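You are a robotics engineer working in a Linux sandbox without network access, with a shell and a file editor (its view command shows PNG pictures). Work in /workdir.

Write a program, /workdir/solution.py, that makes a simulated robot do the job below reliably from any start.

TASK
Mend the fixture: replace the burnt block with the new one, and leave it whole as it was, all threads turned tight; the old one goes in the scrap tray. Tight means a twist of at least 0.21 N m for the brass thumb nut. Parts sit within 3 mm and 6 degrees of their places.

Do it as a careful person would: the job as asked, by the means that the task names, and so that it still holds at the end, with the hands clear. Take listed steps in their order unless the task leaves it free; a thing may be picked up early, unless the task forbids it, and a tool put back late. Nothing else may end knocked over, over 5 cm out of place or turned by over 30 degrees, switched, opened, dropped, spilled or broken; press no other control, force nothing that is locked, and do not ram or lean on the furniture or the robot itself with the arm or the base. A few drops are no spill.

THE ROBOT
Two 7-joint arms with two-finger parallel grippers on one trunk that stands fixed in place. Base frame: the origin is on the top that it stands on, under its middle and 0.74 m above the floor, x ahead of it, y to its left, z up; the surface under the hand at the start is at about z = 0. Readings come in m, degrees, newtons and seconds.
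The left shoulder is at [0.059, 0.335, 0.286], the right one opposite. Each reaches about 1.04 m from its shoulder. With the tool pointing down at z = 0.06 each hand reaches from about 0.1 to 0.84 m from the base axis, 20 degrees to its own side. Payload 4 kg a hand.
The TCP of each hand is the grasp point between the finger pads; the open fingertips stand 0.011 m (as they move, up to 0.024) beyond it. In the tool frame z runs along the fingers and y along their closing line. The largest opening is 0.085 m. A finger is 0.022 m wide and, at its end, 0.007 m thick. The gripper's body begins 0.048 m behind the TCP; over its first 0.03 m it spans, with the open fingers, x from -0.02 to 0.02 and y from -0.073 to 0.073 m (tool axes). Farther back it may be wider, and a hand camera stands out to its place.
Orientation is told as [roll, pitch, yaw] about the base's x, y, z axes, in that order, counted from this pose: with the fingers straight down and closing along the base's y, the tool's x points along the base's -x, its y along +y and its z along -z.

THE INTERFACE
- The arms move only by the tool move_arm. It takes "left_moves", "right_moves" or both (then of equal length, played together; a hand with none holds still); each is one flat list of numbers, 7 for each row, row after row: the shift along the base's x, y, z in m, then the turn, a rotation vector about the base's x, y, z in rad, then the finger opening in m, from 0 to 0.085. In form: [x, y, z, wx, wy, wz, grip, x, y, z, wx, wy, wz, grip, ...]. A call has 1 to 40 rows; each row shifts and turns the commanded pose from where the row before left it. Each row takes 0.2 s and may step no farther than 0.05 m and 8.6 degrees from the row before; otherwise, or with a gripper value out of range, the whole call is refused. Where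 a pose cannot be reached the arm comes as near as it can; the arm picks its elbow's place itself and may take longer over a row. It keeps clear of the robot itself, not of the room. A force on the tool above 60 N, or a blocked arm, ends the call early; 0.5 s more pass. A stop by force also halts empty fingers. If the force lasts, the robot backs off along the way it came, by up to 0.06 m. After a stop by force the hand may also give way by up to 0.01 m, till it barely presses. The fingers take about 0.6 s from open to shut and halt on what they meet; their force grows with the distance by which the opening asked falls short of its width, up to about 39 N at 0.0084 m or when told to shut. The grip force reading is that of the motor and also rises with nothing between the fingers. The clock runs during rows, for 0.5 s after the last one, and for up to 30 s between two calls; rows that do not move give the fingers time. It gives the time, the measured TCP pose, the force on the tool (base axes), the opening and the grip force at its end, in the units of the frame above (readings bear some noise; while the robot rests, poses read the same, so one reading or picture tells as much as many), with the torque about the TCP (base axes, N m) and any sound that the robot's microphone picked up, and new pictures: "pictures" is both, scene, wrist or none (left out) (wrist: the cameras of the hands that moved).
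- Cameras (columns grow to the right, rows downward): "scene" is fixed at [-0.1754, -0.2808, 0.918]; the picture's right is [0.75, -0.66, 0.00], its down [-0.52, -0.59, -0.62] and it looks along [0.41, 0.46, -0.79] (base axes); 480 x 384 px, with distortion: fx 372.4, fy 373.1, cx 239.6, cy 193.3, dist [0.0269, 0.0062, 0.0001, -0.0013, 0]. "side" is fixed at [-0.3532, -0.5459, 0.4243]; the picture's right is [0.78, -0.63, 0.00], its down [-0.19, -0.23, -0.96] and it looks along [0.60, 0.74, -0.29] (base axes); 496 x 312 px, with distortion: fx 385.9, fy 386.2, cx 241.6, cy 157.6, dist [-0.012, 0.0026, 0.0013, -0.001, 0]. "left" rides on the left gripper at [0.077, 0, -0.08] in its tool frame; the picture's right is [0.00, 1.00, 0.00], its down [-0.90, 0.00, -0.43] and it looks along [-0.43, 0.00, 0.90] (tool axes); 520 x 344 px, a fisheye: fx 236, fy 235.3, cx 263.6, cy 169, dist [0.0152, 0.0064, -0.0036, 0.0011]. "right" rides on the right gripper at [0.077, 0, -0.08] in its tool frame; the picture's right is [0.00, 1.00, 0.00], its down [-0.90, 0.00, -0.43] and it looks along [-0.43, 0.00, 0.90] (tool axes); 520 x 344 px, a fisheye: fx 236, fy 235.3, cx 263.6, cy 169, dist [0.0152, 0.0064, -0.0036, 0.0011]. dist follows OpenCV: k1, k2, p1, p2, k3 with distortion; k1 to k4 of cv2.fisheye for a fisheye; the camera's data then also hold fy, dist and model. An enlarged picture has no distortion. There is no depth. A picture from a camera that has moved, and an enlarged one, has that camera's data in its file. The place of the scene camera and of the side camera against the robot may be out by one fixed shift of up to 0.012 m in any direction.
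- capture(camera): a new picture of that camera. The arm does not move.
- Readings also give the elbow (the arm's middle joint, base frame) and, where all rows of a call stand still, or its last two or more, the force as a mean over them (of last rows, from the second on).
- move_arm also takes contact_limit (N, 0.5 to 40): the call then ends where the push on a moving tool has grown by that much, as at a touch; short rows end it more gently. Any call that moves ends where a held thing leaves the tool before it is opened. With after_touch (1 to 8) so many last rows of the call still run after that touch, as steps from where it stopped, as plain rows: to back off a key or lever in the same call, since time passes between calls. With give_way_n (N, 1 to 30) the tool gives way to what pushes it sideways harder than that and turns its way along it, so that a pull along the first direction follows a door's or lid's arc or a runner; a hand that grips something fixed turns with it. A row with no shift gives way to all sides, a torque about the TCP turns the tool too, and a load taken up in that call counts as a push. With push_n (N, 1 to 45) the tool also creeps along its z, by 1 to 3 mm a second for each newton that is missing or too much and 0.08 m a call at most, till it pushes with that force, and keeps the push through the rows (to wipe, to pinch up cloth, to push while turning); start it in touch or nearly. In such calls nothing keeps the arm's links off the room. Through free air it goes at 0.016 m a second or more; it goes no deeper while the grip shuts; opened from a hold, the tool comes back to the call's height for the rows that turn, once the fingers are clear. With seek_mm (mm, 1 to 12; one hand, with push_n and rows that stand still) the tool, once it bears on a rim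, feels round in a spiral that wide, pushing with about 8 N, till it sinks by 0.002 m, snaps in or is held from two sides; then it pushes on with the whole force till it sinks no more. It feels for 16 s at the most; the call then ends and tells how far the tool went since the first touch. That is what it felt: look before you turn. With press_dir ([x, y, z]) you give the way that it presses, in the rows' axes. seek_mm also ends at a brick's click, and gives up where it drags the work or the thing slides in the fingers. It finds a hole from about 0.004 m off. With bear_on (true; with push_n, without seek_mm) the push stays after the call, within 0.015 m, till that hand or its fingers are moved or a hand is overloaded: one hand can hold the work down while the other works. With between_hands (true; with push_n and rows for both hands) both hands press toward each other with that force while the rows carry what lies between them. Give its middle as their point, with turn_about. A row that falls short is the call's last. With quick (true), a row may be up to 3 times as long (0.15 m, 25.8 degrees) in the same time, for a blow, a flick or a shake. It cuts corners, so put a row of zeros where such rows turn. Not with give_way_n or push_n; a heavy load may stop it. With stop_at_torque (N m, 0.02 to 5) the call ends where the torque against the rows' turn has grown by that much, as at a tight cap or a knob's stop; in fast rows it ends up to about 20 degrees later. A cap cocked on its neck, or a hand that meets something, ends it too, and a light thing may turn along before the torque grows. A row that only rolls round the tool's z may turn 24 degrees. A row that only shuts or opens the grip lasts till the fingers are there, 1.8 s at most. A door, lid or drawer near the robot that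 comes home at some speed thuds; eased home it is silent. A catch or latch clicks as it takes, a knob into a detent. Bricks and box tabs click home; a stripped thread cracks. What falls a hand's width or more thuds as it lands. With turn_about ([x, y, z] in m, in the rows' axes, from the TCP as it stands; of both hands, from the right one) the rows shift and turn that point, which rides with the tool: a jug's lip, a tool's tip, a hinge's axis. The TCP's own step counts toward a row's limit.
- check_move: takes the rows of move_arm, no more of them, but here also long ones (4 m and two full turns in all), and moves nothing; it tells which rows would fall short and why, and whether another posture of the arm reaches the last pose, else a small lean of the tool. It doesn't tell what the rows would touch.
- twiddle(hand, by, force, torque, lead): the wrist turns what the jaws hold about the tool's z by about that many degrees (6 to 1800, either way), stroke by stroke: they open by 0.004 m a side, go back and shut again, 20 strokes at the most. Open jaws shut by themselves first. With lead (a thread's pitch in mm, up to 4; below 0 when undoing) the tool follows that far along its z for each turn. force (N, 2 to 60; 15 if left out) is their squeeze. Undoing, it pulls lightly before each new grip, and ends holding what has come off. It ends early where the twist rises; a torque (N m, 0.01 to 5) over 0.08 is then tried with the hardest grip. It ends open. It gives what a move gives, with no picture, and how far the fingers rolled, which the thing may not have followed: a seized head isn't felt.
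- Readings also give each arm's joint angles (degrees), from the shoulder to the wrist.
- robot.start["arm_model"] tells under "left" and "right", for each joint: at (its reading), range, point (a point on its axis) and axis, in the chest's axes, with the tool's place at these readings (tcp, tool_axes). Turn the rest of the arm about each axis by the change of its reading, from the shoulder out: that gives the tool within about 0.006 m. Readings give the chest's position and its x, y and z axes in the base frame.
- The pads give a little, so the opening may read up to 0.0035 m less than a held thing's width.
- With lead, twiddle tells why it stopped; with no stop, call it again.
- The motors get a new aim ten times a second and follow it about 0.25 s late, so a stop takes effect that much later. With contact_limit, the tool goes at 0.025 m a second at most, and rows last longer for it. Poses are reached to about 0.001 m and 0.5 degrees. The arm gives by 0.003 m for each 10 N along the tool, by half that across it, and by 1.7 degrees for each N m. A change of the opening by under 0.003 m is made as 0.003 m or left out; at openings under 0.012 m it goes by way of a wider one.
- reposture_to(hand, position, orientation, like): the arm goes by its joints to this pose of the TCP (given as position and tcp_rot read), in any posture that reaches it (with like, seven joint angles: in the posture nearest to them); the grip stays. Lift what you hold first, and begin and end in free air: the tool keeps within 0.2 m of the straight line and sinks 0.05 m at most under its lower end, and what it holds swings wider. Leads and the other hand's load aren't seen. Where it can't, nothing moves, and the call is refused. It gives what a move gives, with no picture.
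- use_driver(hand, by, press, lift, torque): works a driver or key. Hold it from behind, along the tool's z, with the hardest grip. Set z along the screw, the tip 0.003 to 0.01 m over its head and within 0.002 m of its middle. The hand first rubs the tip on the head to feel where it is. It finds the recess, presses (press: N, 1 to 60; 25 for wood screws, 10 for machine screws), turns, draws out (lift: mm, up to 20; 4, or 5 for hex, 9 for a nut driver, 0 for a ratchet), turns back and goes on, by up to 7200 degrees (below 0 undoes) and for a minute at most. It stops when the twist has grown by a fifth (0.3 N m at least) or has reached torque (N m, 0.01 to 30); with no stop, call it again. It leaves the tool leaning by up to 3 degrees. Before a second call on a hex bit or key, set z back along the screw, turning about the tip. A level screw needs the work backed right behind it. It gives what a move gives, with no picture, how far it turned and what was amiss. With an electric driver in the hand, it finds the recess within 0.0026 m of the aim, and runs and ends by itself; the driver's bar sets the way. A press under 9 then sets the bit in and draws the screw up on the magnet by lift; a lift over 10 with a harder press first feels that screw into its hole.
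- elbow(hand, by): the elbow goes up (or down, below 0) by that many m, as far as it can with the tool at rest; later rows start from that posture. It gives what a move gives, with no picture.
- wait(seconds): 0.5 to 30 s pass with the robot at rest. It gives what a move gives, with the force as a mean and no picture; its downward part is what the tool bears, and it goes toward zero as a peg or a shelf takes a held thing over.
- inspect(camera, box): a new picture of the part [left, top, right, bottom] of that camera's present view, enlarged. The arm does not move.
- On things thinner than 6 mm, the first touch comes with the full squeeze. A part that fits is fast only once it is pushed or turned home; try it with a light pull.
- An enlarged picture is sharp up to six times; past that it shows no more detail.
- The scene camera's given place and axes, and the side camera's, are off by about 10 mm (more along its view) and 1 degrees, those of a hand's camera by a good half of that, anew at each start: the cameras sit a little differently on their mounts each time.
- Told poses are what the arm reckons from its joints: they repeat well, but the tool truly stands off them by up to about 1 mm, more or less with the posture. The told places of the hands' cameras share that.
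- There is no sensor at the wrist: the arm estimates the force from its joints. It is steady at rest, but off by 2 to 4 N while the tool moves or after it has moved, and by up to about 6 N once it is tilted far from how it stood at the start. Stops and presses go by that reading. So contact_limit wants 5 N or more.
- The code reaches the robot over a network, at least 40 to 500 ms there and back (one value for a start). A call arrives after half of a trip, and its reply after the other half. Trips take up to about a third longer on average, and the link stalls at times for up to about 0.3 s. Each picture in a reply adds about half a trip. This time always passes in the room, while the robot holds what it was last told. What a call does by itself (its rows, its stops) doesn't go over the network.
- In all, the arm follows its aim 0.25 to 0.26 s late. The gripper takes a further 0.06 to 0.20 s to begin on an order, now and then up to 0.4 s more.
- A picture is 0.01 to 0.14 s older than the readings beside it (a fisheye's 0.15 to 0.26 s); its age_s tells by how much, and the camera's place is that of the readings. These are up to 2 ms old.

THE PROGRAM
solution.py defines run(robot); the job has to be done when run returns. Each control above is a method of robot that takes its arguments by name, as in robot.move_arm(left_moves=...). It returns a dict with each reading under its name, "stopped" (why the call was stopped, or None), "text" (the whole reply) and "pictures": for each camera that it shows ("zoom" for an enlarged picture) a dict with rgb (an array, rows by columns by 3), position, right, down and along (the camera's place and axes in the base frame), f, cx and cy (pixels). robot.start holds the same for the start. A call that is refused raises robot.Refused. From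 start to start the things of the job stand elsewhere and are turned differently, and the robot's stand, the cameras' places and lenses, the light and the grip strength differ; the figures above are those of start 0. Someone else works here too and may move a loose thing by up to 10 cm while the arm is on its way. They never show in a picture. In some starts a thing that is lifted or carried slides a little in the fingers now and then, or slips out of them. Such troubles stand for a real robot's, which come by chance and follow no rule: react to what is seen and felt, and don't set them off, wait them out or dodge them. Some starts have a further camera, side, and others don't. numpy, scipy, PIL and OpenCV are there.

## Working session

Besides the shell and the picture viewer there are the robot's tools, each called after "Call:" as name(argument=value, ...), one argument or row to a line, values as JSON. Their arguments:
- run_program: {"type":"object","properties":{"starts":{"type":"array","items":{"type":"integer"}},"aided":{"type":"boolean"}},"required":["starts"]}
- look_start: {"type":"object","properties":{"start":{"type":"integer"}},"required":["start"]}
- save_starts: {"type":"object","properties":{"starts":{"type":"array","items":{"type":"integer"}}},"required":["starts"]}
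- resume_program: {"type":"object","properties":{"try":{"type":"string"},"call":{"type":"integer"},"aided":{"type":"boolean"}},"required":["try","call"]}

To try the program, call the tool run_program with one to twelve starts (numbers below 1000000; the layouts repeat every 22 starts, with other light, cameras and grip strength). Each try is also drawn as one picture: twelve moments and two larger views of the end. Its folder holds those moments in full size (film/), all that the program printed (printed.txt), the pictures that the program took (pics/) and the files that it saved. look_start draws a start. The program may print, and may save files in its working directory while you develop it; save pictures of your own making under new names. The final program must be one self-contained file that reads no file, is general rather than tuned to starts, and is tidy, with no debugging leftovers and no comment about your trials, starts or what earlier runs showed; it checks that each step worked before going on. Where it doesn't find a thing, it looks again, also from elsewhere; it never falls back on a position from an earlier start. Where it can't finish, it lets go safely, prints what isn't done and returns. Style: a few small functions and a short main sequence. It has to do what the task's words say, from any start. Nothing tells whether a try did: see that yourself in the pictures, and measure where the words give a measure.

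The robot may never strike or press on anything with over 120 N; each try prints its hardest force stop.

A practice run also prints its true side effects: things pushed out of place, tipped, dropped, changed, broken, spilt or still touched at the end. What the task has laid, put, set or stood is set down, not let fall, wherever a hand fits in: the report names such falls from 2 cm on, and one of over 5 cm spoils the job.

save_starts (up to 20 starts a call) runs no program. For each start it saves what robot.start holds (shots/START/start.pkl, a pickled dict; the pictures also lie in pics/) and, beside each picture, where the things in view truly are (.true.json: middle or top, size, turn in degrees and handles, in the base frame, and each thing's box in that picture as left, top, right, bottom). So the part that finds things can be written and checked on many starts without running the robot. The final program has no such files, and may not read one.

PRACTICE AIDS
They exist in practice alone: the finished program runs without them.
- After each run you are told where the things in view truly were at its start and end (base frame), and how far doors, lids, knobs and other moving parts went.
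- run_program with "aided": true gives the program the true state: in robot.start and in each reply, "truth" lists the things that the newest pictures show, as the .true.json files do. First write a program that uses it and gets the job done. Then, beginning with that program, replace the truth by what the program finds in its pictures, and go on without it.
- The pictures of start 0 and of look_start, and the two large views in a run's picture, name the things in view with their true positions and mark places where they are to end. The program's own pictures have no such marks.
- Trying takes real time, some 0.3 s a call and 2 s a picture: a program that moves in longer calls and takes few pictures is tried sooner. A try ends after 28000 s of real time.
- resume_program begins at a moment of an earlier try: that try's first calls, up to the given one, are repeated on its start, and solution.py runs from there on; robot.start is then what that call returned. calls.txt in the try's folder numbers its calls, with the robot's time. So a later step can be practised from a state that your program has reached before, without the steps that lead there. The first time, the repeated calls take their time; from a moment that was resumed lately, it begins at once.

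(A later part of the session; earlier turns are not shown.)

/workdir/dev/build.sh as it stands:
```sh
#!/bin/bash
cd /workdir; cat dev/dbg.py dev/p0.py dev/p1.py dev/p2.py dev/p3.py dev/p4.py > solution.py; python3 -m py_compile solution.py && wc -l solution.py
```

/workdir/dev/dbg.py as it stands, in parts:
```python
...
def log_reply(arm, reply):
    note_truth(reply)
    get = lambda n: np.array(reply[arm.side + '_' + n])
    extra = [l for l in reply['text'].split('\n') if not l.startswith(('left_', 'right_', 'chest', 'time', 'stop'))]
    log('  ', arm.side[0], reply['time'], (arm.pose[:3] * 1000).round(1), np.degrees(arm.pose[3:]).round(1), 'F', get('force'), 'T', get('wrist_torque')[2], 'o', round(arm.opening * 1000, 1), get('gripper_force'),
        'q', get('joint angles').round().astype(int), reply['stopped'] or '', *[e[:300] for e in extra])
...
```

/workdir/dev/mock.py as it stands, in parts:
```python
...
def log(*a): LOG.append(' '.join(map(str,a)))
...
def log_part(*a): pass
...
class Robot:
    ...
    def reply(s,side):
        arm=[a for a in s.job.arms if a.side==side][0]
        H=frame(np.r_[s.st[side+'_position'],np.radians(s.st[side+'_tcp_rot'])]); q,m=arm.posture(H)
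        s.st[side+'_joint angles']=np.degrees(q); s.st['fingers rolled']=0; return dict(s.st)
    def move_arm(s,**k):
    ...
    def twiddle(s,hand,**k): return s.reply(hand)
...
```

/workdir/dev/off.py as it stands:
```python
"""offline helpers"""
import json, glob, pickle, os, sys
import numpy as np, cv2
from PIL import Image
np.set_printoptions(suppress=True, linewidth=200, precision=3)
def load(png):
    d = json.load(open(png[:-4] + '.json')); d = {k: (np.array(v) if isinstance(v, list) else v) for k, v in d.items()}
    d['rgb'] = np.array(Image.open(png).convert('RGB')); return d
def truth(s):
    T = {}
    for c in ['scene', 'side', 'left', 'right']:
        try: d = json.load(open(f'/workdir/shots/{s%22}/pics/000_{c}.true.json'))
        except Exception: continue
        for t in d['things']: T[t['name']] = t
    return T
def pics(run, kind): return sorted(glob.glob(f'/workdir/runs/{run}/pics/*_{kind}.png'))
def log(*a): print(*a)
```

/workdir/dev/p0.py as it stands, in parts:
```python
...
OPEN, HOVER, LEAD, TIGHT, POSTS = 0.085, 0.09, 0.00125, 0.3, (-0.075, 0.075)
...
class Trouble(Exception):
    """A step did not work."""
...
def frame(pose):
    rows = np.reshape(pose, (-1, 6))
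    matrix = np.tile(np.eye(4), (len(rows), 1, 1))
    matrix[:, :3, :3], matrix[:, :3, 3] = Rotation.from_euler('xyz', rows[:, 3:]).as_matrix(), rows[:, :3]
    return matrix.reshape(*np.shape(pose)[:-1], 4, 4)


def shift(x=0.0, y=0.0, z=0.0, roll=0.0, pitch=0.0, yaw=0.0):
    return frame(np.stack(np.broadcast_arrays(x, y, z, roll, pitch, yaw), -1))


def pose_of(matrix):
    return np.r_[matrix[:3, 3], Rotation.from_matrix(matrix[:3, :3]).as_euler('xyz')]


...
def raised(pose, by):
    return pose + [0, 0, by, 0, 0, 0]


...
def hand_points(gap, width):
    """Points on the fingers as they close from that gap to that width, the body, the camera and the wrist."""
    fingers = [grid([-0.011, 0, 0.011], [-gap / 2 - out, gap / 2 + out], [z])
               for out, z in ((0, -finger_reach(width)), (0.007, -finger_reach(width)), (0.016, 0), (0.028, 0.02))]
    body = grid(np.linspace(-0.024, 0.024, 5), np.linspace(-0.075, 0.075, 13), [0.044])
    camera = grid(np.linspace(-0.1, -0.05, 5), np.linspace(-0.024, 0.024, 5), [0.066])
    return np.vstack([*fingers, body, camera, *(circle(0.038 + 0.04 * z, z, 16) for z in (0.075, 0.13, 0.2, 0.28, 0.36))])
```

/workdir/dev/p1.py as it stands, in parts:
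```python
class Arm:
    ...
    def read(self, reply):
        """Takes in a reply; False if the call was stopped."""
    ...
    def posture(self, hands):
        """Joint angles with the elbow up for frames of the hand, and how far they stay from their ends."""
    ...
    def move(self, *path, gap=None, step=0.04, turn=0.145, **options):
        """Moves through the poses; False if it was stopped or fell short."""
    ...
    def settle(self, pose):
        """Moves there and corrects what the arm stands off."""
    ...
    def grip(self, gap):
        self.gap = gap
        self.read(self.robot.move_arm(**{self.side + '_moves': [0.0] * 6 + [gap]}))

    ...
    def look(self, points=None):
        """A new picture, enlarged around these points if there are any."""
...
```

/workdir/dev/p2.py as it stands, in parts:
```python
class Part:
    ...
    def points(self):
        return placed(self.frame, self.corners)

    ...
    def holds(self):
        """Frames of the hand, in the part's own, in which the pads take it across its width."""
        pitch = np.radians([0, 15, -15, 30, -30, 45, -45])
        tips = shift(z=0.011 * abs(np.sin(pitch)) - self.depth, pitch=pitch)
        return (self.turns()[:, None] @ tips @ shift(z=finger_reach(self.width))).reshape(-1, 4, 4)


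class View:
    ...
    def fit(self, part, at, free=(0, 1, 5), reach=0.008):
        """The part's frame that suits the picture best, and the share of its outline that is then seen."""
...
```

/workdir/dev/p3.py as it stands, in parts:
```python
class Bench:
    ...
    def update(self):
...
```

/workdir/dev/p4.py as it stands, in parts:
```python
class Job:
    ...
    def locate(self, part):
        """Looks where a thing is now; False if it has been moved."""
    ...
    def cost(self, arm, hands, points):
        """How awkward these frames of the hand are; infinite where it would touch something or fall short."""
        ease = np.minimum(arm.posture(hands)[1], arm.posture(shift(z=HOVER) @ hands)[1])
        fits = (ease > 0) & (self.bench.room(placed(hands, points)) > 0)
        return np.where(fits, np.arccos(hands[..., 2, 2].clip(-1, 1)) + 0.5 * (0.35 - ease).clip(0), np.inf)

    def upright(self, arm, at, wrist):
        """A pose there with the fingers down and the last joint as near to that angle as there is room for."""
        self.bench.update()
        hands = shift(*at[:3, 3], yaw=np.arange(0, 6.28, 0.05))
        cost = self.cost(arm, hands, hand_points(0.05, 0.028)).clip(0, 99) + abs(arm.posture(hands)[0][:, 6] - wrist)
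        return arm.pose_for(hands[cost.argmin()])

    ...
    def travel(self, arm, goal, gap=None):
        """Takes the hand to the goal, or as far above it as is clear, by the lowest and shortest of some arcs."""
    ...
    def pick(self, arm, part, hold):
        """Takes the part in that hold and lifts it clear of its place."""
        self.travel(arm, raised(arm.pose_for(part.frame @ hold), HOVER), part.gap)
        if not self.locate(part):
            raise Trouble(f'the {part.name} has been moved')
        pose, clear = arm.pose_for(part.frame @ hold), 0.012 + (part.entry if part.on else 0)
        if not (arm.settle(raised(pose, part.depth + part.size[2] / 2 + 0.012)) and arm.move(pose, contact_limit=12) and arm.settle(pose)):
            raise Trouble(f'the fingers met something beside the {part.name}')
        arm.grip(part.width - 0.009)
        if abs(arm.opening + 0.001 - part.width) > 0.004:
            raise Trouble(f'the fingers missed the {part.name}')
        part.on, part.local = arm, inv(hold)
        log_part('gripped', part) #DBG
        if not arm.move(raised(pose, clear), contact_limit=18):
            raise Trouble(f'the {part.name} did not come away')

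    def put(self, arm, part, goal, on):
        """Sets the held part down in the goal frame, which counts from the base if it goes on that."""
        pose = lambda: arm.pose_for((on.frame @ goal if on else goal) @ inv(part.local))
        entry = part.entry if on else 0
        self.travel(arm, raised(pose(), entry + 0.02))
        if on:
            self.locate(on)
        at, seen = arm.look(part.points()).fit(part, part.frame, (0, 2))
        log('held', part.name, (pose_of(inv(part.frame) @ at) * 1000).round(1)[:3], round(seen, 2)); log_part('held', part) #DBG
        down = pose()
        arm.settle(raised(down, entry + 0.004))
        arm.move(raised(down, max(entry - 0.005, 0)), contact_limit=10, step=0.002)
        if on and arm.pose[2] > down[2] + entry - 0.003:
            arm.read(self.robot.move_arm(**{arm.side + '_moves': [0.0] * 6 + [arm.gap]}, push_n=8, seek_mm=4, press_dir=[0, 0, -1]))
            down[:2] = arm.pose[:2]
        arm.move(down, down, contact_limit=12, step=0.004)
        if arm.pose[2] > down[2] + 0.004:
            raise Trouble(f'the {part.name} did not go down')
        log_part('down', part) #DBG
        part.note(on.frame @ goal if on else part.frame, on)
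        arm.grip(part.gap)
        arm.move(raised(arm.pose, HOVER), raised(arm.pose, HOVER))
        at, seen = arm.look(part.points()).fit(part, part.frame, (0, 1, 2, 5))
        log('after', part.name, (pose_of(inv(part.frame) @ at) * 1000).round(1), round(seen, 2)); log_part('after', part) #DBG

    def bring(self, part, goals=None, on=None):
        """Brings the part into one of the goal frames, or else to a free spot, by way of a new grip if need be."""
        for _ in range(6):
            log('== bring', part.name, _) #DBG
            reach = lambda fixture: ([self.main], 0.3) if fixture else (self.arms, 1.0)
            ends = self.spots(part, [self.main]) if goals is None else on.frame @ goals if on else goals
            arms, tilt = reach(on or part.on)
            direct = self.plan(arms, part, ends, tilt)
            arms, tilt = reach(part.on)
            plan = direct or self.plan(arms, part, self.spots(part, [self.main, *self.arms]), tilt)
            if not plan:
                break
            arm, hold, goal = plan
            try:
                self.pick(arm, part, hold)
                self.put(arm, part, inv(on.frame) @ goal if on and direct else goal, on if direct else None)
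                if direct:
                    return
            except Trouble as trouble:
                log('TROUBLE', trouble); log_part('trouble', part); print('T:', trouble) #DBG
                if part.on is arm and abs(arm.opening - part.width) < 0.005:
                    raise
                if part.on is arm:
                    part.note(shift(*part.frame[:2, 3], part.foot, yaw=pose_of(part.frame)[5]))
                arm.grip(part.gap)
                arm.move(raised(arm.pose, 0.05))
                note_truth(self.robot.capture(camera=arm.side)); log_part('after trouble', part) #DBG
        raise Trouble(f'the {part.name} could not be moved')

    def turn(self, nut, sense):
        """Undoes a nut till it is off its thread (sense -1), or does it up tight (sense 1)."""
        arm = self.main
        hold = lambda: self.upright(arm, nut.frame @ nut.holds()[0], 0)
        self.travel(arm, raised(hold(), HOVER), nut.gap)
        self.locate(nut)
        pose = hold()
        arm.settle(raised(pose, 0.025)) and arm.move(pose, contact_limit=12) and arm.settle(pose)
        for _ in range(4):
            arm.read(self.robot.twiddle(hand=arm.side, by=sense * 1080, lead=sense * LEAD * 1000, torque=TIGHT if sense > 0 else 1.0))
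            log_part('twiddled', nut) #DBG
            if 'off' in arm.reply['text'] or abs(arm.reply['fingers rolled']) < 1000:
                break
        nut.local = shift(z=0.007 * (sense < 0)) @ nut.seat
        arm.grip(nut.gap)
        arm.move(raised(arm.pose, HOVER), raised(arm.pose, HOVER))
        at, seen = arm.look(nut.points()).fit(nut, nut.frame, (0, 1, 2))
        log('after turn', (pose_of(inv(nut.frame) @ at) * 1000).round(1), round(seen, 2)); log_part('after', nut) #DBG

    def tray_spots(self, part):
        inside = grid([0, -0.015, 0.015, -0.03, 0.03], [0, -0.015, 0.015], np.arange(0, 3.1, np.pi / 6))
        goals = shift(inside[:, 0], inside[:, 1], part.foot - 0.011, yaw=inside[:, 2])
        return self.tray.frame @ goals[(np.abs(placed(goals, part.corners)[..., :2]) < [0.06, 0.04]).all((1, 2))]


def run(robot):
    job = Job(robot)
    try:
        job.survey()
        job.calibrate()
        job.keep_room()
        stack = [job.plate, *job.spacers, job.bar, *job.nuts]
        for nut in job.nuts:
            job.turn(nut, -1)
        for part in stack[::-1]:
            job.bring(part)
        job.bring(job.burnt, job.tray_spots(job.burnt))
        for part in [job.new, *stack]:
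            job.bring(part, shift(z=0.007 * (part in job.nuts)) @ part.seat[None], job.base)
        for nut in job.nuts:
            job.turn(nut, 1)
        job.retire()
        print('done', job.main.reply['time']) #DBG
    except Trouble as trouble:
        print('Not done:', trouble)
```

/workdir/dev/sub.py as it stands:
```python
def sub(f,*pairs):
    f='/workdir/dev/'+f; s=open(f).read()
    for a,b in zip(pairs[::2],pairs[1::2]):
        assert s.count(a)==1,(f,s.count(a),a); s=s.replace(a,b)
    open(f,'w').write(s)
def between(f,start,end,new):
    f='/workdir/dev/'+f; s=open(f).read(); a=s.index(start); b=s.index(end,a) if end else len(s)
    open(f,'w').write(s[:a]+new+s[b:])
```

Call:
run_program(
  starts=[0,2,5,10],
  aided=true,
)

```text
start 0: the program ran to its end; ended at 149 s after 29 calls; force stops 0; side effects: none; picture: runs/013_start0/film.png
truly, at the start (base frame, m): fixture base middle [0.221, 0.25, 0.071], turned -114.0 degrees; new block middle [0.059, -0.102, 0.015], turned -37.0 degrees; blue nest plate middle [0.22, 0.25, 0.083], turned -114.0 degrees; black spacer middle [0.251, 0.319, 0.1], turned -114.0 degrees; black spacer middle [0.19, 0.181, 0.1], turned -114.0 degrees; press bar middle [0.22, 0.25, 0.112], turned -114.0 degrees; brass thumb nut middle [0.251, 0.319, 0.133], turned -114.0 degrees; brass thumb nut middle [0.19, 0.181, 0.133], turned -114.0 degrees; burnt block middle [0.22, 0.25, 0.067], turned -114.0 degrees; scrap tray top [0.235, -0.16, 0.004], turned -90.0 degrees; bottom left small parts cabinet drawer middle [0.565, 0.095, 0.339], slid to 0.0 (shut 0.0, open 0.125); bottom second small parts cabinet drawer middle [0.565, -0.002, 0.339], slid to 0.0 (shut 0.0, open 0.125); third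 left small parts cabinet drawer middle [0.565, 0.095, 0.412], slid to 0.0 (shut 0.0, open 0.125); third second small parts cabinet drawer middle [0.565, -0.002, 0.412], slid to 0.0 (shut 0.0, open 0.125); bottom third small parts cabinet drawer middle [0.565, -0.099, 0.339], slid to 0.0 (shut 0.0, open 0.125); second left small parts cabinet drawer middle [0.565, 0.095, 0.485], slid to 0.0 (shut 0.0, open 0.125)
truly, at the end (base frame, m): fixture base middle [0.22, 0.25, 0.071], turned -114.0 degrees; new block middle [0.059, -0.102, 0.015], turned -37.0 degrees; blue nest plate middle [0.22, 0.25, 0.083], turned -114.0 degrees; black spacer middle [0.19, 0.181, 0.1], turned -114.0 degrees; press bar middle [0.22, 0.25, 0.112], turned -114.0 degrees; brass thumb nut middle [0.251, 0.319, 0.133], turned -114.0 degrees; brass thumb nut middle [0.19, 0.181, 0.136], turned 84.0 degrees; burnt block middle [0.22, 0.25, 0.067], turned -114.0 degrees; scrap tray top [0.235, -0.16, 0.004], turned -90.0 degrees; leaflet middle [0.457, 0.213, 0.133], turned -91.0 degrees; top left small parts cabinet drawer middle [0.565, 0.095, 0.558], slid to 0.0 (shut 0.0, open 0.125); second left small parts cabinet drawer middle [0.565, 0.095, 0.485], slid to 0.0 (shut 0.0, open 0.125); bottom left small parts cabinet drawer middle [0.565, 0.095, 0.339], slid to 0.0 (shut 0.0, open 0.125); scrap tray middle [0.235, -0.16, 0.015], turned -90.0 degrees; third left small parts cabinet drawer middle [0.565, 0.095, 0.412], slid to 0.0 (shut 0.0, open 0.125); bottom second small parts cabinet drawer middle [0.565, -0.002, 0.339], slid to 0.0 (shut 0.0, open 0.125)
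truly, parts that move: bottom left small parts cabinet drawer slides from 0 (shut) to 125 (open) mm: 0 at the start, 0 to 0 on the way, 0 at the end; bottom second small parts cabinet drawer slides from 0 (shut) to 125 (open) mm: 0 at the start, 0 to 0 on the way, 0 at the end; third left small parts cabinet drawer slides from 0 (shut) to 125 (open) mm: 0 at the start, 0 to 0 on the way, 0 at the end; third second small parts cabinet drawer slides from 0 (shut) to 125 (open) mm: 0 at the start, 0 to 0 on the way, 0 at the end; bottom third small parts cabinet drawer slides from 0 (shut) to 125 (open) mm: 0 at the start, 0 to 0 on the way, 0 at the end; second left small parts cabinet drawer slides from 0 (shut) to 125 (open) mm: 0 at the start, 0 to 0 on the way, 0 at the end; second right small parts cabinet drawer slides from 0 (shut) to 125 (open) mm: 0 at the start, 0 to 0 on the way, 0 at the end; third right small parts cabinet drawer slides from 0 (shut) to 125 (open) mm: 0 at the start, 0 to 0 on the way, 0 at the end
Not done: there is no clear way

start 2: the program ran to its end; ended at 252 s after 64 calls; force stops 0; side effects: none; picture: runs/013_start2/film.png
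truly, at the start (base frame, m): fixture base middle [0.151, 0.572, 0.071], turned -79.0 degrees; new block middle [0.293, 0.425, 0.015], turned 60.0 degrees; blue nest plate middle [0.151, 0.572, 0.083], turned -79.0 degrees; black spacer middle [0.137, 0.645, 0.1], turned -79.0 degrees; black spacer middle [0.166, 0.498, 0.1], turned -79.0 degrees; press bar middle [0.151, 0.572, 0.112], turned -79.0 degrees; brass thumb nut middle [0.137, 0.645, 0.133], turned -79.0 degrees; brass thumb nut middle [0.166, 0.498, 0.133], turned -79.0 degrees; burnt block middle [0.151, 0.572, 0.067], turned -79.0 degrees; scrap tray top [0.095, 0.174, 0.004], turned 96.0 degrees; bottom right small parts cabinet drawer middle [0.565, 0.154, 0.339], slid to 0.0 (shut 0.0, open 0.125); third right small parts cabinet drawer middle [0.565, 0.154, 0.412], slid to 0.0 (shut 0.0, open 0.125); second right small parts cabinet drawer middle [0.565, 0.154, 0.485], slid to 0.0 (shut 0.0, open 0.125); bottom third small parts cabinet drawer middle [0.565, 0.251, 0.339], slid to 0.0 (shut 0.0, open 0.125); third third small parts cabinet drawer middle [0.565, 0.251, 0.412], slid to 0.0 (shut 0.0, open 0.125); top right small parts cabinet drawer middle [0.565, 0.154, 0.558], slid to 0.0 (shut 0.0, open 0.125)
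truly, at the end (base frame, m): fixture base middle [0.151, 0.572, 0.071], turned -79.0 degrees; new block middle [0.293, 0.425, 0.015], turned 60.0 degrees; blue nest plate middle [0.151, 0.572, 0.083], turned -79.0 degrees; black spacer middle [0.137, 0.645, 0.1], turned -79.0 degrees; black spacer middle [0.166, 0.498, 0.1], turned -79.0 degrees; press bar middle [0.151, 0.572, 0.112], turned -79.0 degrees; brass thumb nut middle [0.137, 0.645, 0.136], turned 160.0 degrees; brass thumb nut middle [0.166, 0.498, 0.136], turned 70.0 degrees; burnt block middle [0.151, 0.572, 0.067], turned -79.0 degrees; scrap tray top [0.095, 0.174, 0.004], turned 96.0 degrees
truly, parts that move: bottom right small parts cabinet drawer slides from 0 (shut) to 125 (open) mm: 0 at the start, 0 to 0 on the way, 0 at the end; third right small parts cabinet drawer slides from 0 (shut) to 125 (open) mm: 0 at the start, 0 to 0 on the way, 0 at the end; second right small parts cabinet drawer slides from 0 (shut) to 125 (open) mm: 0 at the start, 0 to 0 on the way, 0 at the end; bottom third small parts cabinet drawer slides from 0 (shut) to 125 (open) mm: 0 at the start, 0 to 0 on the way, 0 at the end; third third small parts cabinet drawer slides from 0 (shut) to 125 (open) mm: 0 at the start, 0 to 0 on the way, 0 at the end; top right small parts cabinet drawer slides from 0 (shut) to 125 (open) mm: 0 at the start, 0 to 0 on the way, 0 at the end; second second small parts cabinet drawer slides from 0 (shut) to 125 (open) mm: 0 at the start, 0 to 0 on the way, 0 at the end; third second small parts cabinet drawer slides from 0 (shut) to 125 (open) mm: 0 at the start, 0 to 0 on the way, 0 at the end
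T: there is no clear way
T: there is no clear way
T: there is no clear way
T: there is no clear way
T: there is no clear way
T: there is no clear way
Not done: the thumb nut could not be moved

start 5: the program ran to its end; ended at 145 s after 29 calls; force stops 0; side effects: none; picture: runs/013_start5/film.png
truly, at the start (base frame, m): fixture base middle [0.243, 0.041, 0.071], turned -105.0 degrees; new block middle [0.022, -0.127, 0.015], turned 79.0 degrees; blue nest plate middle [0.243, 0.041, 0.083], turned -105.0 degrees; black spacer middle [0.262, 0.113, 0.1], turned -105.0 degrees; black spacer middle [0.223, -0.031, 0.1], turned -105.0 degrees; press bar middle [0.243, 0.041, 0.112], turned -105.0 degrees; brass thumb nut middle [0.262, 0.113, 0.133], turned -105.0 degrees; brass thumb nut middle [0.223, -0.031, 0.133], turned -105.0 degrees; burnt block middle [0.243, 0.041, 0.067], turned -105.0 degrees; scrap tray top [0.235, -0.21, 0.004], turned -90.0 degrees; third right small parts cabinet drawer middle [0.565, -0.246, 0.412], slid to 0.0 (shut 0.0, open 0.125); third third small parts cabinet drawer middle [0.565, -0.149, 0.412], slid to 0.0 (shut 0.0, open 0.125); bottom right small parts cabinet drawer middle [0.565, -0.246, 0.339], slid to 0.0 (shut 0.0, open 0.125); second right small parts cabinet drawer middle [0.565, -0.246, 0.485], slid to 0.0 (shut 0.0, open 0.125); bottom third small parts cabinet drawer middle [0.565, -0.149, 0.339], slid to 0.0 (shut 0.0, open 0.125); second third small parts cabinet drawer middle [0.565, -0.149, 0.485], slid to 0.0 (shut 0.0, open 0.125)
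truly, at the end (base frame, m): fixture base middle [0.243, 0.041, 0.071], turned -105.0 degrees; new block middle [0.022, -0.127, 0.015], turned 79.0 degrees; blue nest plate middle [0.243, 0.041, 0.083], turned -105.0 degrees; black spacer middle [0.262, 0.113, 0.1], turned -105.0 degrees; black spacer middle [0.223, -0.032, 0.1], turned -105.0 degrees; press bar middle [0.243, 0.041, 0.112], turned -105.0 degrees; brass thumb nut middle [0.262, 0.113, 0.133], turned -105.0 degrees; brass thumb nut middle [0.223, -0.032, 0.136], turned 96.0 degrees; burnt block middle [0.243, 0.041, 0.067], turned -105.0 degrees; scrap tray top [0.235, -0.21, 0.004], turned -90.0 degrees; top right small parts cabinet drawer middle [0.565, -0.246, 0.558], slid to 0.0 (shut 0.0, open 0.125); scrap tray middle [0.235, -0.21, 0.015], turned -90.0 degrees; leaflet middle [0.481, 0.047, 0.133], turned -82.0 degrees; second right small parts cabinet drawer middle [0.565, -0.246, 0.485], slid to 0.0 (shut 0.0, open 0.125); top third small parts cabinet drawer middle [0.565, -0.149, 0.558], slid to 0.0 (shut 0.0, open 0.125); bottom second small parts cabinet drawer middle [0.565, -0.052, 0.339], slid to 0.0 (shut 0.0, open 0.125)
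truly, parts that move: third right small parts cabinet drawer slides from 0 (shut) to 125 (open) mm: 0 at the start, 0 to 0 on the way, 0 at the end; third third small parts cabinet drawer slides from 0 (shut) to 125 (open) mm: 0 at the start, 0 to 0 on the way, 0 at the end; bottom right small parts cabinet drawer slides from 0 (shut) to 125 (open) mm: 0 at the start, 0 to 0 on the way, 0 at the end; second right small parts cabinet drawer slides from 0 (shut) to 125 (open) mm: 0 at the start, 0 to 0 on the way, 0 at the end; bottom third small parts cabinet drawer slides from 0 (shut) to 125 (open) mm: 0 at the start, 0 to 0 on the way, 0 at the end; second third small parts cabinet drawer slides from 0 (shut) to 125 (open) mm: 0 at the start, 0 to 0 on the way, 0 at the end; second second small parts cabinet drawer slides from 0 (shut) to 125 (open) mm: 0 at the start, 0 to 0 on the way, 0 at the end; second left small parts cabinet drawer slides from 0 (shut) to 125 (open) mm: 0 at the start, 0 to 0 on the way, 0 at the end
Not done: there is no clear way

start 10: the program ran to its end; ended at 151 s after 31 calls; force stops 0; side effects: none; picture: runs/013_start10/film.png
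truly, at the start (base frame, m): fixture base middle [0.202, -0.086, 0.071], turned 107.0 degrees; new block middle [-0.012, -0.132, 0.015], turned 168.0 degrees; blue nest plate middle [0.202, -0.086, 0.083], turned 107.0 degrees; black spacer middle [0.225, -0.158, 0.1], turned 107.0 degrees; black spacer middle [0.18, -0.014, 0.1], turned 107.0 degrees; press bar middle [0.202, -0.086, 0.112], turned 107.0 degrees; brass thumb nut middle [0.225, -0.158, 0.133], turned 107.0 degrees; brass thumb nut middle [0.18, -0.014, 0.133], turned 107.0 degrees; burnt block middle [0.202, -0.086, 0.067], turned 107.0 degrees; scrap tray top [0.015, 0.16, 0.004], turned 90.0 degrees
truly, at the end (base frame, m): fixture base middle [0.202, -0.086, 0.071], turned 107.0 degrees; new block middle [-0.012, -0.132, 0.015], turned 168.0 degrees; blue nest plate middle [0.202, -0.086, 0.083], turned 107.0 degrees; black spacer middle [0.225, -0.158, 0.1], turned 107.0 degrees; black spacer middle [0.18, -0.014, 0.1], turned 107.0 degrees; press bar middle [0.202, -0.086, 0.112], turned 107.0 degrees; brass thumb nut middle [0.225, -0.158, 0.136], turned -63.0 degrees; brass thumb nut middle [0.18, -0.014, 0.133], turned 107.0 degrees; burnt block middle [0.202, -0.086, 0.067], turned 107.0 degrees; scrap tray top [0.015, 0.16, 0.004], turned 90.0 degrees; scrap tray middle [0.015, 0.16, 0.015], turned 90.0 degrees
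Not done: there is no clear way
```

```bash
cd /workdir; sed 's/ left joints allow.*//; s/ right joints allow.*//' runs/013_start0/log.txt | cut -c1-250 | grep -v -E "^   [lr] [0-9]\." | tail -32; grep -h -E "^(mount|calib|locate)" runs/013_start{2,5,10}/log.txt | cut -c1-170 | head -12
```

```text
survey fixture base [217.5 240.   71. ] 68.8 true-est [ 3.5 10.   0. ] yaw -2.8 tilt 0 0.54
survey new block [ 52.5 -97.5  15. ] 149.0 true-est [ 6.5 -4.5  0. ] yaw -6.0 tilt 0 0.94
main right [np.float64(-0.22096517152044015), 0.2]
   r 36.5 [169.1 -50.4 269.9] [   0.     0.2 -111.4] F [-0.4  0.9  0.5] T -0.02 o 20.4 0.2 q [ 53   2 -16 112   1  66  -1] 
travel [0. 0. 0.] 0.27 0.62 11
   r 40.7 [217.  240.3 243.9] [   0.    -0.4 -105.1] F [-1.2 -0.6  1.2] T -0.03 o 84.8 0.0 q [ 67  43 -17  55  11  83  -6] 
travel [0. 0. 0.] 0.244 0.61 16
   r 46.2 [215.7 247.6 242.7] [ 0.   0.  14.4] F [-1.1 -0.5 -0.5] T -0.02 o 84.8 0.0 q [ 59  48 -41  54  30  87 103] 
travel [0. 0. 0.] 0.243 0.6 9
   r 49.8 [194.7 178.9 215.4] [  0.1  -0.1 -47.6] F [-1.5  1.3  0.8] T 0.05 o 84.8 0.0 q [ 59  37 -29  76  18  71  44] 
travel [0. 0. 0.] 0.215 0.33 15
   r 54.5 [244.3 309.5 212.4] [  -0.1   -0.1 -162.1] F [-2.2 -0.4  0.1] T -0.03 o 84.8 0.1 q [ 73  56  -2  33   1  91 -56] 
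travel [0. 0. 0.] 0.242 0.33 9
   r 58.0 [218.3 255.3 242.1] [  -0.2    0.1 -225.6] F [-1.3  1.   0.2] T -0.05 o 84.8 0.1 q [  79   44   10   53   -7   84 -116] 
mount [  6.3   6.9  -8.3  16.9  -5.    8.2  -8.2   0.5 -11.2] [np.float32(0.92), np.float32(0.88), np.float32(0.83), np.float32(0.9), np.float32(0.83)]
calib fixture base [220.7 250.6  71. ] 66.1 true-est [ 0.3 -0.6  0. ] yaw -0.1 tilt 0
kept nest plate 1
kept press bar 2
kept new block 3
travel [0. 0. 0.] 0.242 0.59 16
   r 64.8 [190.  181.9 241.8] [   0.3    0.4 -104.7] F [-0.7  0.4 -0.3] T -0.06 o 51.9 0.0 q [ 65  34 -18  74  11  74  -9] 
locate fixture base [221.  250.6  71. ] 66.0 true-est [-0.  -0.6  0. ] yaw 0.0 tilt 0 0.78
   r 66.4 [190.2 182.3 176.5] [   0.1    0.  -105.2] F [-1.2  0.4  0.9] T -0.04 o 51.9 0.0 q [ 66  38 -18  80  12  64 -10] 
   r 68.1 [190.4 182.2 151.6] [  -0.2   -0.4 -105.2] F [-1.   0.   2.1] T 0.11 o 51.9 0.0 q [ 66  39 -17  82  12  61 -10] 
   r 69.2 [190.5 181.9 151.9] [   0.     0.  -104.7] F [-1.  -0.2  1.3] T -0.07 o 51.9 0.0 q [ 66  39 -17  82  12  61 -10] 
   r 70.3 [190.6 181.9 151.9] [   0.     0.  -105.2] F [-1.2 -0.7  1.2] T 0.01 o 51.9 0.0 q [ 66  39 -17  82  12  61 -10] 
   r 146.2 [190.4 181.6 155.8] [-0.3  0.  95.2] F [-1.1 -0.8  0.3] T -0.1 o 41.2 0.1 q [ 45  52 -62  81  47  74 165]  fingers rolled: -920.0 strokes: 6
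twiddled thumb nut [190.5 182.1 133. ] 66.0 true-est [-0.5 -1.1  3. ] yaw 18.0 tilt 0
   r 147.3 [190.4 181.7 155.8] [-0.3  0.  95.2] F [-1.1 -0.8  0.2] T -0.09 o 52.4 0.1 q [ 45  52 -62  81  47  74 165] 
   r 148.8 [190.4 181.  246.2] [-0.3  0.  95.3] F [ 0.   0.2 -0.1] T -0.16 o 52.4 0.0 q [ 46  47 -65  72  42  85 169] 
after turn [-0.8 -0.5 -2.7  0.   0.   0. ] 0.85
after thumb nut [190.5 182.1 140. ] 66.0 true-est [-0.5 -1.1 -4. ] yaw 18.0 tilt 0
mount [ 4.7 -1.1  6.   3.1  5.8 -1.2  4.3 -0.3  3.2] [np.float32(0.92), np.float32(0.92), np.float32(0.62), np.float32(0.83), np.float32(0.82)]
calib fixture base [150.8 570.4  71. ] 101.0 true-est [0.2 1.6 0. ] yaw -0.0 tilt 0
locate fixture base [151.  570.3  71. ] 101.2 true-est [0.  1.7 0. ] yaw -0.2 tilt 0 0.85
locate fixture base [150.6 571.4  71. ] 101.2 true-est [0.4 0.6 0. ] yaw -0.2 tilt 0 0.89
mount [ 1.5 -1.4  7.   2.9 -2.9 -0.7 -1.6  0.9 -1.9] [np.float32(0.88), np.float32(0.8), np.float32(0.91), np.float32(0.68), np.float32(0.92)]
calib fixture base [243.   39.5  71. ] 75.0 true-est [-0.   1.5  0. ] yaw 0.0 tilt 0
locate fixture base [242.4  39.3  71. ] 75.1 true-est [0.6 1.7 0. ] yaw -0.1 tilt 0 0.9
mount [-1.1 -0.4  4.  10.2  7.6  2.7 -1.2 -2.   1.3] [np.float32(0.92), np.float32(0.82), np.float32(0.87), np.float32(0.76), np.float32(0.83)]
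calib fixture base [202.7 -85.8  71. ] 107.3 true-est [-0.7 -0.2  0. ] yaw -0.3 tilt 0
locate fixture base [202.5 -86.4  71. ] 107.3 true-est [-0.5  0.4  0. ] yaw -0.3 tilt 0 0.92
```

```bash
cd /workdir; cat > /tmp/e.py <<'E'
import sys; sys.path.insert(0,'/workdir/dev')
from sub import *
between('p4.py',"    def turn(","    def tray_spots",'''    def sweep(self, nut):
        """The hand's poses at both ends of the longest clear stroke round a nut, the undoing way."""
        self.bench.update()
        middle = self.upright(self.main, nut.frame @ nut.holds()[0], 0)
        poses = middle + np.linspace(-2.4, 2.4, 49)[:, None] * [0, 0, 0, 0, 0, 1]
        poses[:, 5] -= self.main.sense * self.main.posture(frame(middle))[0][6]
        runs = ndimage.label(self.cost(self.main, frame(poses), hand_points(nut.gap, nut.width)) < np.inf)[0]
        return poses[runs == np.bincount(runs, runs > 0).argmax()][[0, -1]]

    def screw(self, nut, turns):
        """Turns a nut by strokes of the wrist, off above 0 and on below; the hand stays round it."""
        arm, ends = self.main, slice(None, None, 1 if turns > 0 else -1)
        self.travel(arm, raised(self.sweep(nut).mean(0), HOVER), nut.gap)
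        self.locate(nut)
        first, last = self.sweep(nut)[ends]
        stroke = (last - first)[5] / 2 / np.pi
        log('stroke', round(stroke, 2)) #DBG
        self.lower(arm, (first + last) / 2, 0.025)
        for done in np.arange(0, turns, stroke):
            arm.move(raised(first, done * LEAD), gap=nut.width + 0.012)
            arm.grip(nut.width - 0.006)
            arm.move(raised(last, (done + stroke) * LEAD))
            arm.grip(nut.width + 0.012)
        arm.move(raised((first + last) / 2, turns * LEAD))

    def undo(self, nut):
        self.screw(nut, 7)
        nut.local = shift(z=0.007) @ nut.seat
        self.leave(nut)

    def tighten(self, nut):
        arm = self.main
        self.screw(nut, -4.5)
        start = arm.pose
        for _ in range(12):
            arm.read(self.robot.twiddle(hand=arm.side, by=120, lead=LEAD * 1000, torque=TIGHT))
            log_part('twiddled', nut) #DBG
            arm.move(np.r_[start[:2], arm.pose[2], start[3:]], gap=nut.width + 0.012)
            if len(arm.said) > 2:
                break
        nut.local = nut.seat
        self.leave(nut)

    def lower(self, arm, pose, height):
        """Brings the open hand down from that height to the pose."""
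        if not (arm.settle(raised(pose, height)) and arm.move(pose, contact_limit=12) and arm.settle(pose)):
            raise Trouble('the fingers met something')

    def leave(self, part):
        """Lets go of the part, rises, and looks whether it lies as it should."""
        arm = self.arm
        arm.grip(part.gap)
        arm.move(*[raised(arm.pose, HOVER)] * 2)
        at, seen = arm.look(part.points()).fit(part, part.frame, (0, 1, 2, 5))
        log('after', part.name, (pose_of(inv(part.frame) @ at) * 1000).round(1), round(seen, 2)); log_part('after', part) #DBG

''')
sub('p4.py',"            arm.read(self.robot.twiddle(hand=arm.side, by=120, lead=LEAD * 1000, torque=TIGHT))\n","            reply = self.robot.twiddle(hand=arm.side, by=120, lead=LEAD * 1000, torque=TIGHT)\n            arm.read(reply); log('TEXT', reply['text'].split('chest axes')[1][60:], reply['stopped'], [k for k in reply if not k.startswith(('left', 'right'))])\n",
"if len(arm.said) > 2:","if reply['stopped'] or abs(reply['fingers rolled']) < 100 or 'tight' in reply['text']:")
between('p4.py',"        arm.grip(part.gap)\n        arm.move(raised(arm.pose, HOVER), raised","    def bring","        self.leave(part)\n\n")
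between('p4.py',"        if not (arm.settle(raised(pose, part.depth","        arm.grip(part.width - 0.009)","        self.lower(arm, pose, part.depth + part.size[2] / 2 + 0.012)\n")
sub('p4.py',"job.turn(nut, -1)","job.undo(nut)","job.turn(nut, 1)","job.tighten(nut)")
s=open('/workdir/dev/dbg.py').read()
s=s.replace("if not l.startswith(('left_', 'right_', 'chest', 'time', 'stop'))]","if not l.startswith(('left_', 'right_', 'chest', 'time', 'stop')) and 'joints allow' not in l]")
open('/workdir/dev/dbg.py','w').write(s)
E
python3 /tmp/e.py; sed -i "s/s.st\['fingers rolled'\]=0;/s.st['fingers rolled']=0; s.st['text']='chest axes';/" dev/mock.py; OMP_NUM_THREADS=1 timeout 550 python3 dev/mock.py '012_start[09]'; grep -h stroke /tmp/mock[09].txt; dev/build.sh
```

```text
0 ['9/2', '13/3', '8/6'] main ri plans 16 done 960.6000000000014 cpu 18
9 ['2/2', '4/-2', '1/-0'] main ri plans 16 done 999.0000000000006 cpu 18
stroke 0.76
stroke 0.76
stroke -0.76
stroke -0.76
stroke 0.45
stroke 0.76
stroke -0.45
stroke -0.76
736 solution.py
```

Call:
run_program(
  starts=[0,2,5,10],
  aided=true,
)

```text
start 0: the program ran to its end; ended at 463 s after 143 calls; force stops 0; side effects: none; picture: runs/014_start0/film.png
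truly, at the start (base frame, m): fixture base middle [0.221, 0.25, 0.071], turned -114.0 degrees; new block middle [0.059, -0.102, 0.015], turned -37.0 degrees; blue nest plate middle [0.22, 0.25, 0.083], turned -114.0 degrees; black spacer middle [0.251, 0.319, 0.1], turned -114.0 degrees; black spacer middle [0.19, 0.181, 0.1], turned -114.0 degrees; press bar middle [0.22, 0.25, 0.112], turned -114.0 degrees; brass thumb nut middle [0.251, 0.319, 0.133], turned -114.0 degrees; brass thumb nut middle [0.19, 0.181, 0.133], turned -114.0 degrees; burnt block middle [0.22, 0.25, 0.067], turned -114.0 degrees; scrap tray top [0.235, -0.16, 0.004], turned -90.0 degrees; bottom left small parts cabinet drawer middle [0.565, 0.095, 0.339], slid to 0.0 (shut 0.0, open 0.125); bottom second small parts cabinet drawer middle [0.565, -0.002, 0.339], slid to 0.0 (shut 0.0, open 0.125); third left small parts cabinet drawer middle [0.565, 0.095, 0.412], slid to 0.0 (shut 0.0, open 0.125); third second small parts cabinet drawer middle [0.565, -0.002, 0.412], slid to 0.0 (shut 0.0, open 0.125); bottom third small parts cabinet drawer middle [0.565, -0.099, 0.339], slid to 0.0 (shut 0.0, open 0.125); second left small parts cabinet drawer middle [0.565, 0.095, 0.485], slid to 0.0 (shut 0.0, open 0.125)
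truly, at the end (base frame, m): fixture base middle [0.221, 0.25, 0.071], turned -114.0 degrees; new block middle [0.059, -0.102, 0.015], turned -37.0 degrees; blue nest plate middle [0.221, 0.25, 0.083], turned -114.0 degrees; black spacer middle [0.251, 0.319, 0.1], turned -114.0 degrees; black spacer middle [0.19, 0.182, 0.1], turned -114.0 degrees; press bar middle [0.221, 0.25, 0.112], turned -114.0 degrees; brass thumb nut middle [0.251, 0.319, 0.14], turned -39.0 degrees; brass thumb nut middle [0.19, 0.181, 0.14], turned 100.0 degrees; burnt block middle [0.221, 0.25, 0.067], turned -114.0 degrees; scrap tray top [0.235, -0.16, 0.004], turned -90.0 degrees; leaflet middle [0.457, 0.213, 0.133], turned -91.0 degrees; top left small parts cabinet drawer middle [0.565, 0.095, 0.558], slid to 0.0 (shut 0.0, open 0.125); bottom left small parts cabinet drawer middle [0.565, 0.095, 0.339], slid to 0.0 (shut 0.0, open 0.125); second left small parts cabinet drawer middle [0.565, 0.095, 0.485], slid to 0.0 (shut 0.0, open 0.125); third left small parts cabinet drawer middle [0.565, 0.095, 0.412], slid to 0.0 (shut 0.0, open 0.125); top second small parts cabinet drawer middle [0.565, -0.002, 0.558], slid to 0.0 (shut 0.0, open 0.125)
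truly, parts that move: bottom left small parts cabinet drawer slides from 0 (shut) to 125 (open) mm: 0 at the start, 0 to 0 on the way, 0 at the end; bottom second small parts cabinet drawer slides from 0 (shut) to 125 (open) mm: 0 at the start, 0 to 0 on the way, 0 at the end; third left small parts cabinet drawer slides from 0 (shut) to 125 (open) mm: 0 at the start, 0 to 0 on the way, 0 at the end; third second small parts cabinet drawer slides from 0 (shut) to 125 (open) mm: 0 at the start, 0 to 0 on the way, 0 at the end; bottom third small parts cabinet drawer slides from 0 (shut) to 125 (open) mm: 0 at the start, 0 to 0 on the way, 0 at the end; second left small parts cabinet drawer slides from 0 (shut) to 125 (open) mm: 0 at the start, 0 to 0 on the way, 0 at the end; second right small parts cabinet drawer slides from 0 (shut) to 125 (open) mm: 0 at the start, 0 to 0 on the way, 0 at the end; third right small parts cabinet drawer slides from 0 (shut) to 125 (open) mm: 0 at the start, 0 to 0 on the way, 0 at the end
T: there is no clear way
T: there is no clear way
T: there is no clear way
T: there is no clear way
T: there is no clear way
T: there is no clear way
Not done: the thumb nut could not be moved

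start 2: the program ran to its end; ended at 663 s after 309 calls; force stops 0; side effects: fx nest is still touched; picture: runs/014_start2/film.png
truly, at the start (base frame, m): fixture base middle [0.151, 0.572, 0.071], turned -79.0 degrees; new block middle [0.293, 0.425, 0.015], turned 60.0 degrees; blue nest plate middle [0.151, 0.572, 0.083], turned -79.0 degrees; black spacer middle [0.137, 0.645, 0.1], turned -79.0 degrees; black spacer middle [0.166, 0.498, 0.1], turned -79.0 degrees; press bar middle [0.151, 0.572, 0.112], turned -79.0 degrees; brass thumb nut middle [0.137, 0.645, 0.133], turned -79.0 degrees; brass thumb nut middle [0.166, 0.498, 0.133], turned -79.0 degrees; burnt block middle [0.151, 0.572, 0.067], turned -79.0 degrees; scrap tray top [0.095, 0.174, 0.004], turned 96.0 degrees; bottom right small parts cabinet drawer middle [0.565, 0.154, 0.339], slid to 0.0 (shut 0.0, open 0.125); third right small parts cabinet drawer middle [0.565, 0.154, 0.412], slid to 0.0 (shut 0.0, open 0.125); second right small parts cabinet drawer middle [0.565, 0.154, 0.485], slid to 0.0 (shut 0.0, open 0.125); bottom third small parts cabinet drawer middle [0.565, 0.251, 0.339], slid to 0.0 (shut 0.0, open 0.125); third third small parts cabinet drawer middle [0.565, 0.251, 0.412], slid to 0.0 (shut 0.0, open 0.125); top right small parts cabinet drawer middle [0.565, 0.154, 0.558], slid to 0.0 (shut 0.0, open 0.125)
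truly, at the end (base frame, m): fixture base middle [0.152, 0.571, 0.071], turned -79.0 degrees; new block middle [0.152, 0.571, 0.067], turned 101.0 degrees; blue nest plate middle [0.151, 0.571, 0.167], turned -78.0 degrees; black spacer middle [0.126, 0.775, 0.015], turned -67.0 degrees; black spacer middle [0.338, 0.538, 0.015], turned -22.0 degrees; press bar middle [0.013, 0.702, 0.013], turned -75.0 degrees; brass thumb nut middle [0.214, 0.751, 0.008], turned 90.0 degrees; brass thumb nut middle [0.35, 0.588, 0.008], turned 114.0 degrees; burnt block middle [0.087, 0.162, 0.019], turned 127.0 degrees; scrap tray top [0.095, 0.174, 0.004], turned 96.0 degrees; leaflet middle [0.483, 0.404, 0.133], turned -92.0 degrees; scrap tray middle [0.095, 0.174, 0.015], turned 96.0 degrees
truly, parts that move: bottom right small parts cabinet drawer slides from 0 (shut) to 125 (open) mm: 0 at the start, 0 to 0 on the way, 0 at the end; third right small parts cabinet drawer slides from 0 (shut) to 125 (open) mm: 0 at the start, 0 to 0 on the way, 0 at the end; second right small parts cabinet drawer slides from 0 (shut) to 125 (open) mm: 0 at the start, 0 to 0 on the way, 0 at the end; bottom third small parts cabinet drawer slides from 0 (shut) to 125 (open) mm: 0 at the start, 0 to 0 on the way, 0 at the end; third third small parts cabinet drawer slides from 0 (shut) to 125 (open) mm: 0 at the start, 0 to 0 on the way, 0 at the end; top right small parts cabinet drawer slides from 0 (shut) to 125 (open) mm: 0 at the start, 0 to 0 on the way, 0 at the end; second second small parts cabinet drawer slides from 0 (shut) to 125 (open) mm: 0 at the start, 0 to 0 on the way, 0 at the end; third second small parts cabinet drawer slides from 0 (shut) to 125 (open) mm: 0 at the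 start, 0 to 0 on the way, 0 at the end
T: the fixture base is not to be seen
Not done: the fixture base is not to be seen

start 5: the program ran to its end; ended at 477 s after 160 calls; force stops 0; side effects: fx nut2 is still touched; picture: runs/014_start5/film.png
truly, at the start (base frame, m): fixture base middle [0.243, 0.041, 0.071], turned -105.0 degrees; new block middle [0.022, -0.127, 0.015], turned 79.0 degrees; blue nest plate middle [0.243, 0.041, 0.083], turned -105.0 degrees; black spacer middle [0.262, 0.113, 0.1], turned -105.0 degrees; black spacer middle [0.223, -0.031, 0.1], turned -105.0 degrees; press bar middle [0.243, 0.041, 0.112], turned -105.0 degrees; brass thumb nut middle [0.262, 0.113, 0.133], turned -105.0 degrees; brass thumb nut middle [0.223, -0.031, 0.133], turned -105.0 degrees; burnt block middle [0.243, 0.041, 0.067], turned -105.0 degrees; scrap tray top [0.235, -0.21, 0.004], turned -90.0 degrees; third right small parts cabinet drawer middle [0.565, -0.246, 0.412], slid to 0.0 (shut 0.0, open 0.125); third third small parts cabinet drawer middle [0.565, -0.149, 0.412], slid to 0.0 (shut 0.0, open 0.125); bottom right small parts cabinet drawer middle [0.565, -0.246, 0.339], slid to 0.0 (shut 0.0, open 0.125); second right small parts cabinet drawer middle [0.565, -0.246, 0.485], slid to 0.0 (shut 0.0, open 0.125); bottom third small parts cabinet drawer middle [0.565, -0.149, 0.339], slid to 0.0 (shut 0.0, open 0.125); second third small parts cabinet drawer middle [0.565, -0.149, 0.485], slid to 0.0 (shut 0.0, open 0.125)
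truly, at the end (base frame, m): fixture base middle [0.243, 0.04, 0.071], turned -105.0 degrees; new block middle [0.022, -0.127, 0.015], turned 79.0 degrees; blue nest plate middle [0.243, 0.04, 0.083], turned -105.0 degrees; black spacer middle [0.262, 0.113, 0.1], turned -105.0 degrees; black spacer middle [0.223, -0.032, 0.1], turned -105.0 degrees; press bar middle [0.243, 0.04, 0.112], turned -105.0 degrees; brass thumb nut middle [0.35, -0.025, 0.008], turned 61.0 degrees; brass thumb nut middle [0.223, -0.032, 0.14], turned 137.0 degrees; burnt block middle [0.243, 0.04, 0.067], turned -105.0 degrees; scrap tray top [0.235, -0.21, 0.004], turned -90.0 degrees; scrap tray middle [0.235, -0.21, 0.015], turned -90.0 degrees; leaflet middle [0.481, 0.047, 0.133], turned -82.0 degrees; top right small parts cabinet drawer middle [0.565, -0.246, 0.558], slid to 0.0 (shut 0.0, open 0.125); second right small parts cabinet drawer middle [0.565, -0.246, 0.485], slid to 0.0 (shut 0.0, open 0.125); top third small parts cabinet drawer middle [0.565, -0.149, 0.558], slid to 0.0 (shut 0.0, open 0.125); second third small parts cabinet drawer middle [0.565, -0.149, 0.485], slid to 0.0 (shut 0.0, open 0.125)
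truly, parts that move: third right small parts cabinet drawer slides from 0 (shut) to 125 (open) mm: 0 at the start, 0 to 0 on the way, 0 at the end; third third small parts cabinet drawer slides from 0 (shut) to 125 (open) mm: 0 at the start, 0 to 0 on the way, 0 at the end; bottom right small parts cabinet drawer slides from 0 (shut) to 125 (open) mm: 0 at the start, 0 to 0 on the way, 0 at the end; second right small parts cabinet drawer slides from 0 (shut) to 125 (open) mm: 0 at the start, 0 to 0 on the way, 0 at the end; bottom third small parts cabinet drawer slides from 0 (shut) to 125 (open) mm: 0 at the start, 0 to 0 on the way, 0 at the end; second third small parts cabinet drawer slides from 0 (shut) to 125 (open) mm: 0 at the start, 0 to 0 on the way, 0 at the end; second second small parts cabinet drawer slides from 0 (shut) to 125 (open) mm: 0 at the start, 0 to 0 on the way, 0 at the end; second left small parts cabinet drawer slides from 0 (shut) to 125 (open) mm: 0 at the start, 0 to 0 on the way, 0 at the end
T: the thumb nut did not come away
Not done: the thumb nut did not come away

start 10: the program ran to its end; ended at 535 s after 188 calls; force stops 0; side effects: fx press is still touched; picture: runs/014_start10/film.png
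truly, at the start (base frame, m): fixture base middle [0.202, -0.086, 0.071], turned 107.0 degrees; new block middle [-0.012, -0.132, 0.015], turned 168.0 degrees; blue nest plate middle [0.202, -0.086, 0.083], turned 107.0 degrees; black spacer middle [0.225, -0.158, 0.1], turned 107.0 degrees; black spacer middle [0.18, -0.014, 0.1], turned 107.0 degrees; press bar middle [0.202, -0.086, 0.112], turned 107.0 degrees; brass thumb nut middle [0.225, -0.158, 0.133], turned 107.0 degrees; brass thumb nut middle [0.18, -0.014, 0.133], turned 107.0 degrees; burnt block middle [0.202, -0.086, 0.067], turned 107.0 degrees; scrap tray top [0.015, 0.16, 0.004], turned 90.0 degrees
truly, at the end (base frame, m): fixture base middle [0.202, -0.086, 0.071], turned 107.0 degrees; new block middle [-0.012, -0.132, 0.015], turned 168.0 degrees; blue nest plate middle [0.202, -0.086, 0.083], turned 107.0 degrees; black spacer middle [0.225, -0.158, 0.1], turned 107.0 degrees; black spacer middle [0.18, -0.014, 0.1], turned 107.0 degrees; press bar middle [0.022, -0.2, 0.094], turned 159.0 degrees; brass thumb nut middle [0.1, -0.163, 0.008], turned -70.0 degrees; brass thumb nut middle [0.075, -0.087, 0.008], turned -68.0 degrees; burnt block middle [0.202, -0.086, 0.067], turned 107.0 degrees; scrap tray top [0.015, 0.16, 0.004], turned 90.0 degrees; leaflet middle [-0.227, -0.221, 0.133], turned 88.0 degrees; scrap tray middle [0.015, 0.16, 0.015], turned 90.0 degrees; bottom left small parts cabinet drawer middle [-0.315, -0.096, 0.339], slid to 0.0 (shut 0.0, open 0.125)
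truly, parts that move: bottom left small parts cabinet drawer slides from 0 (shut) to 125 (open) mm: 0 at the start, 0 to 0 on the way, 0 at the end
T: the arm was stopped on its way
Not done: the arm was stopped on its way
```

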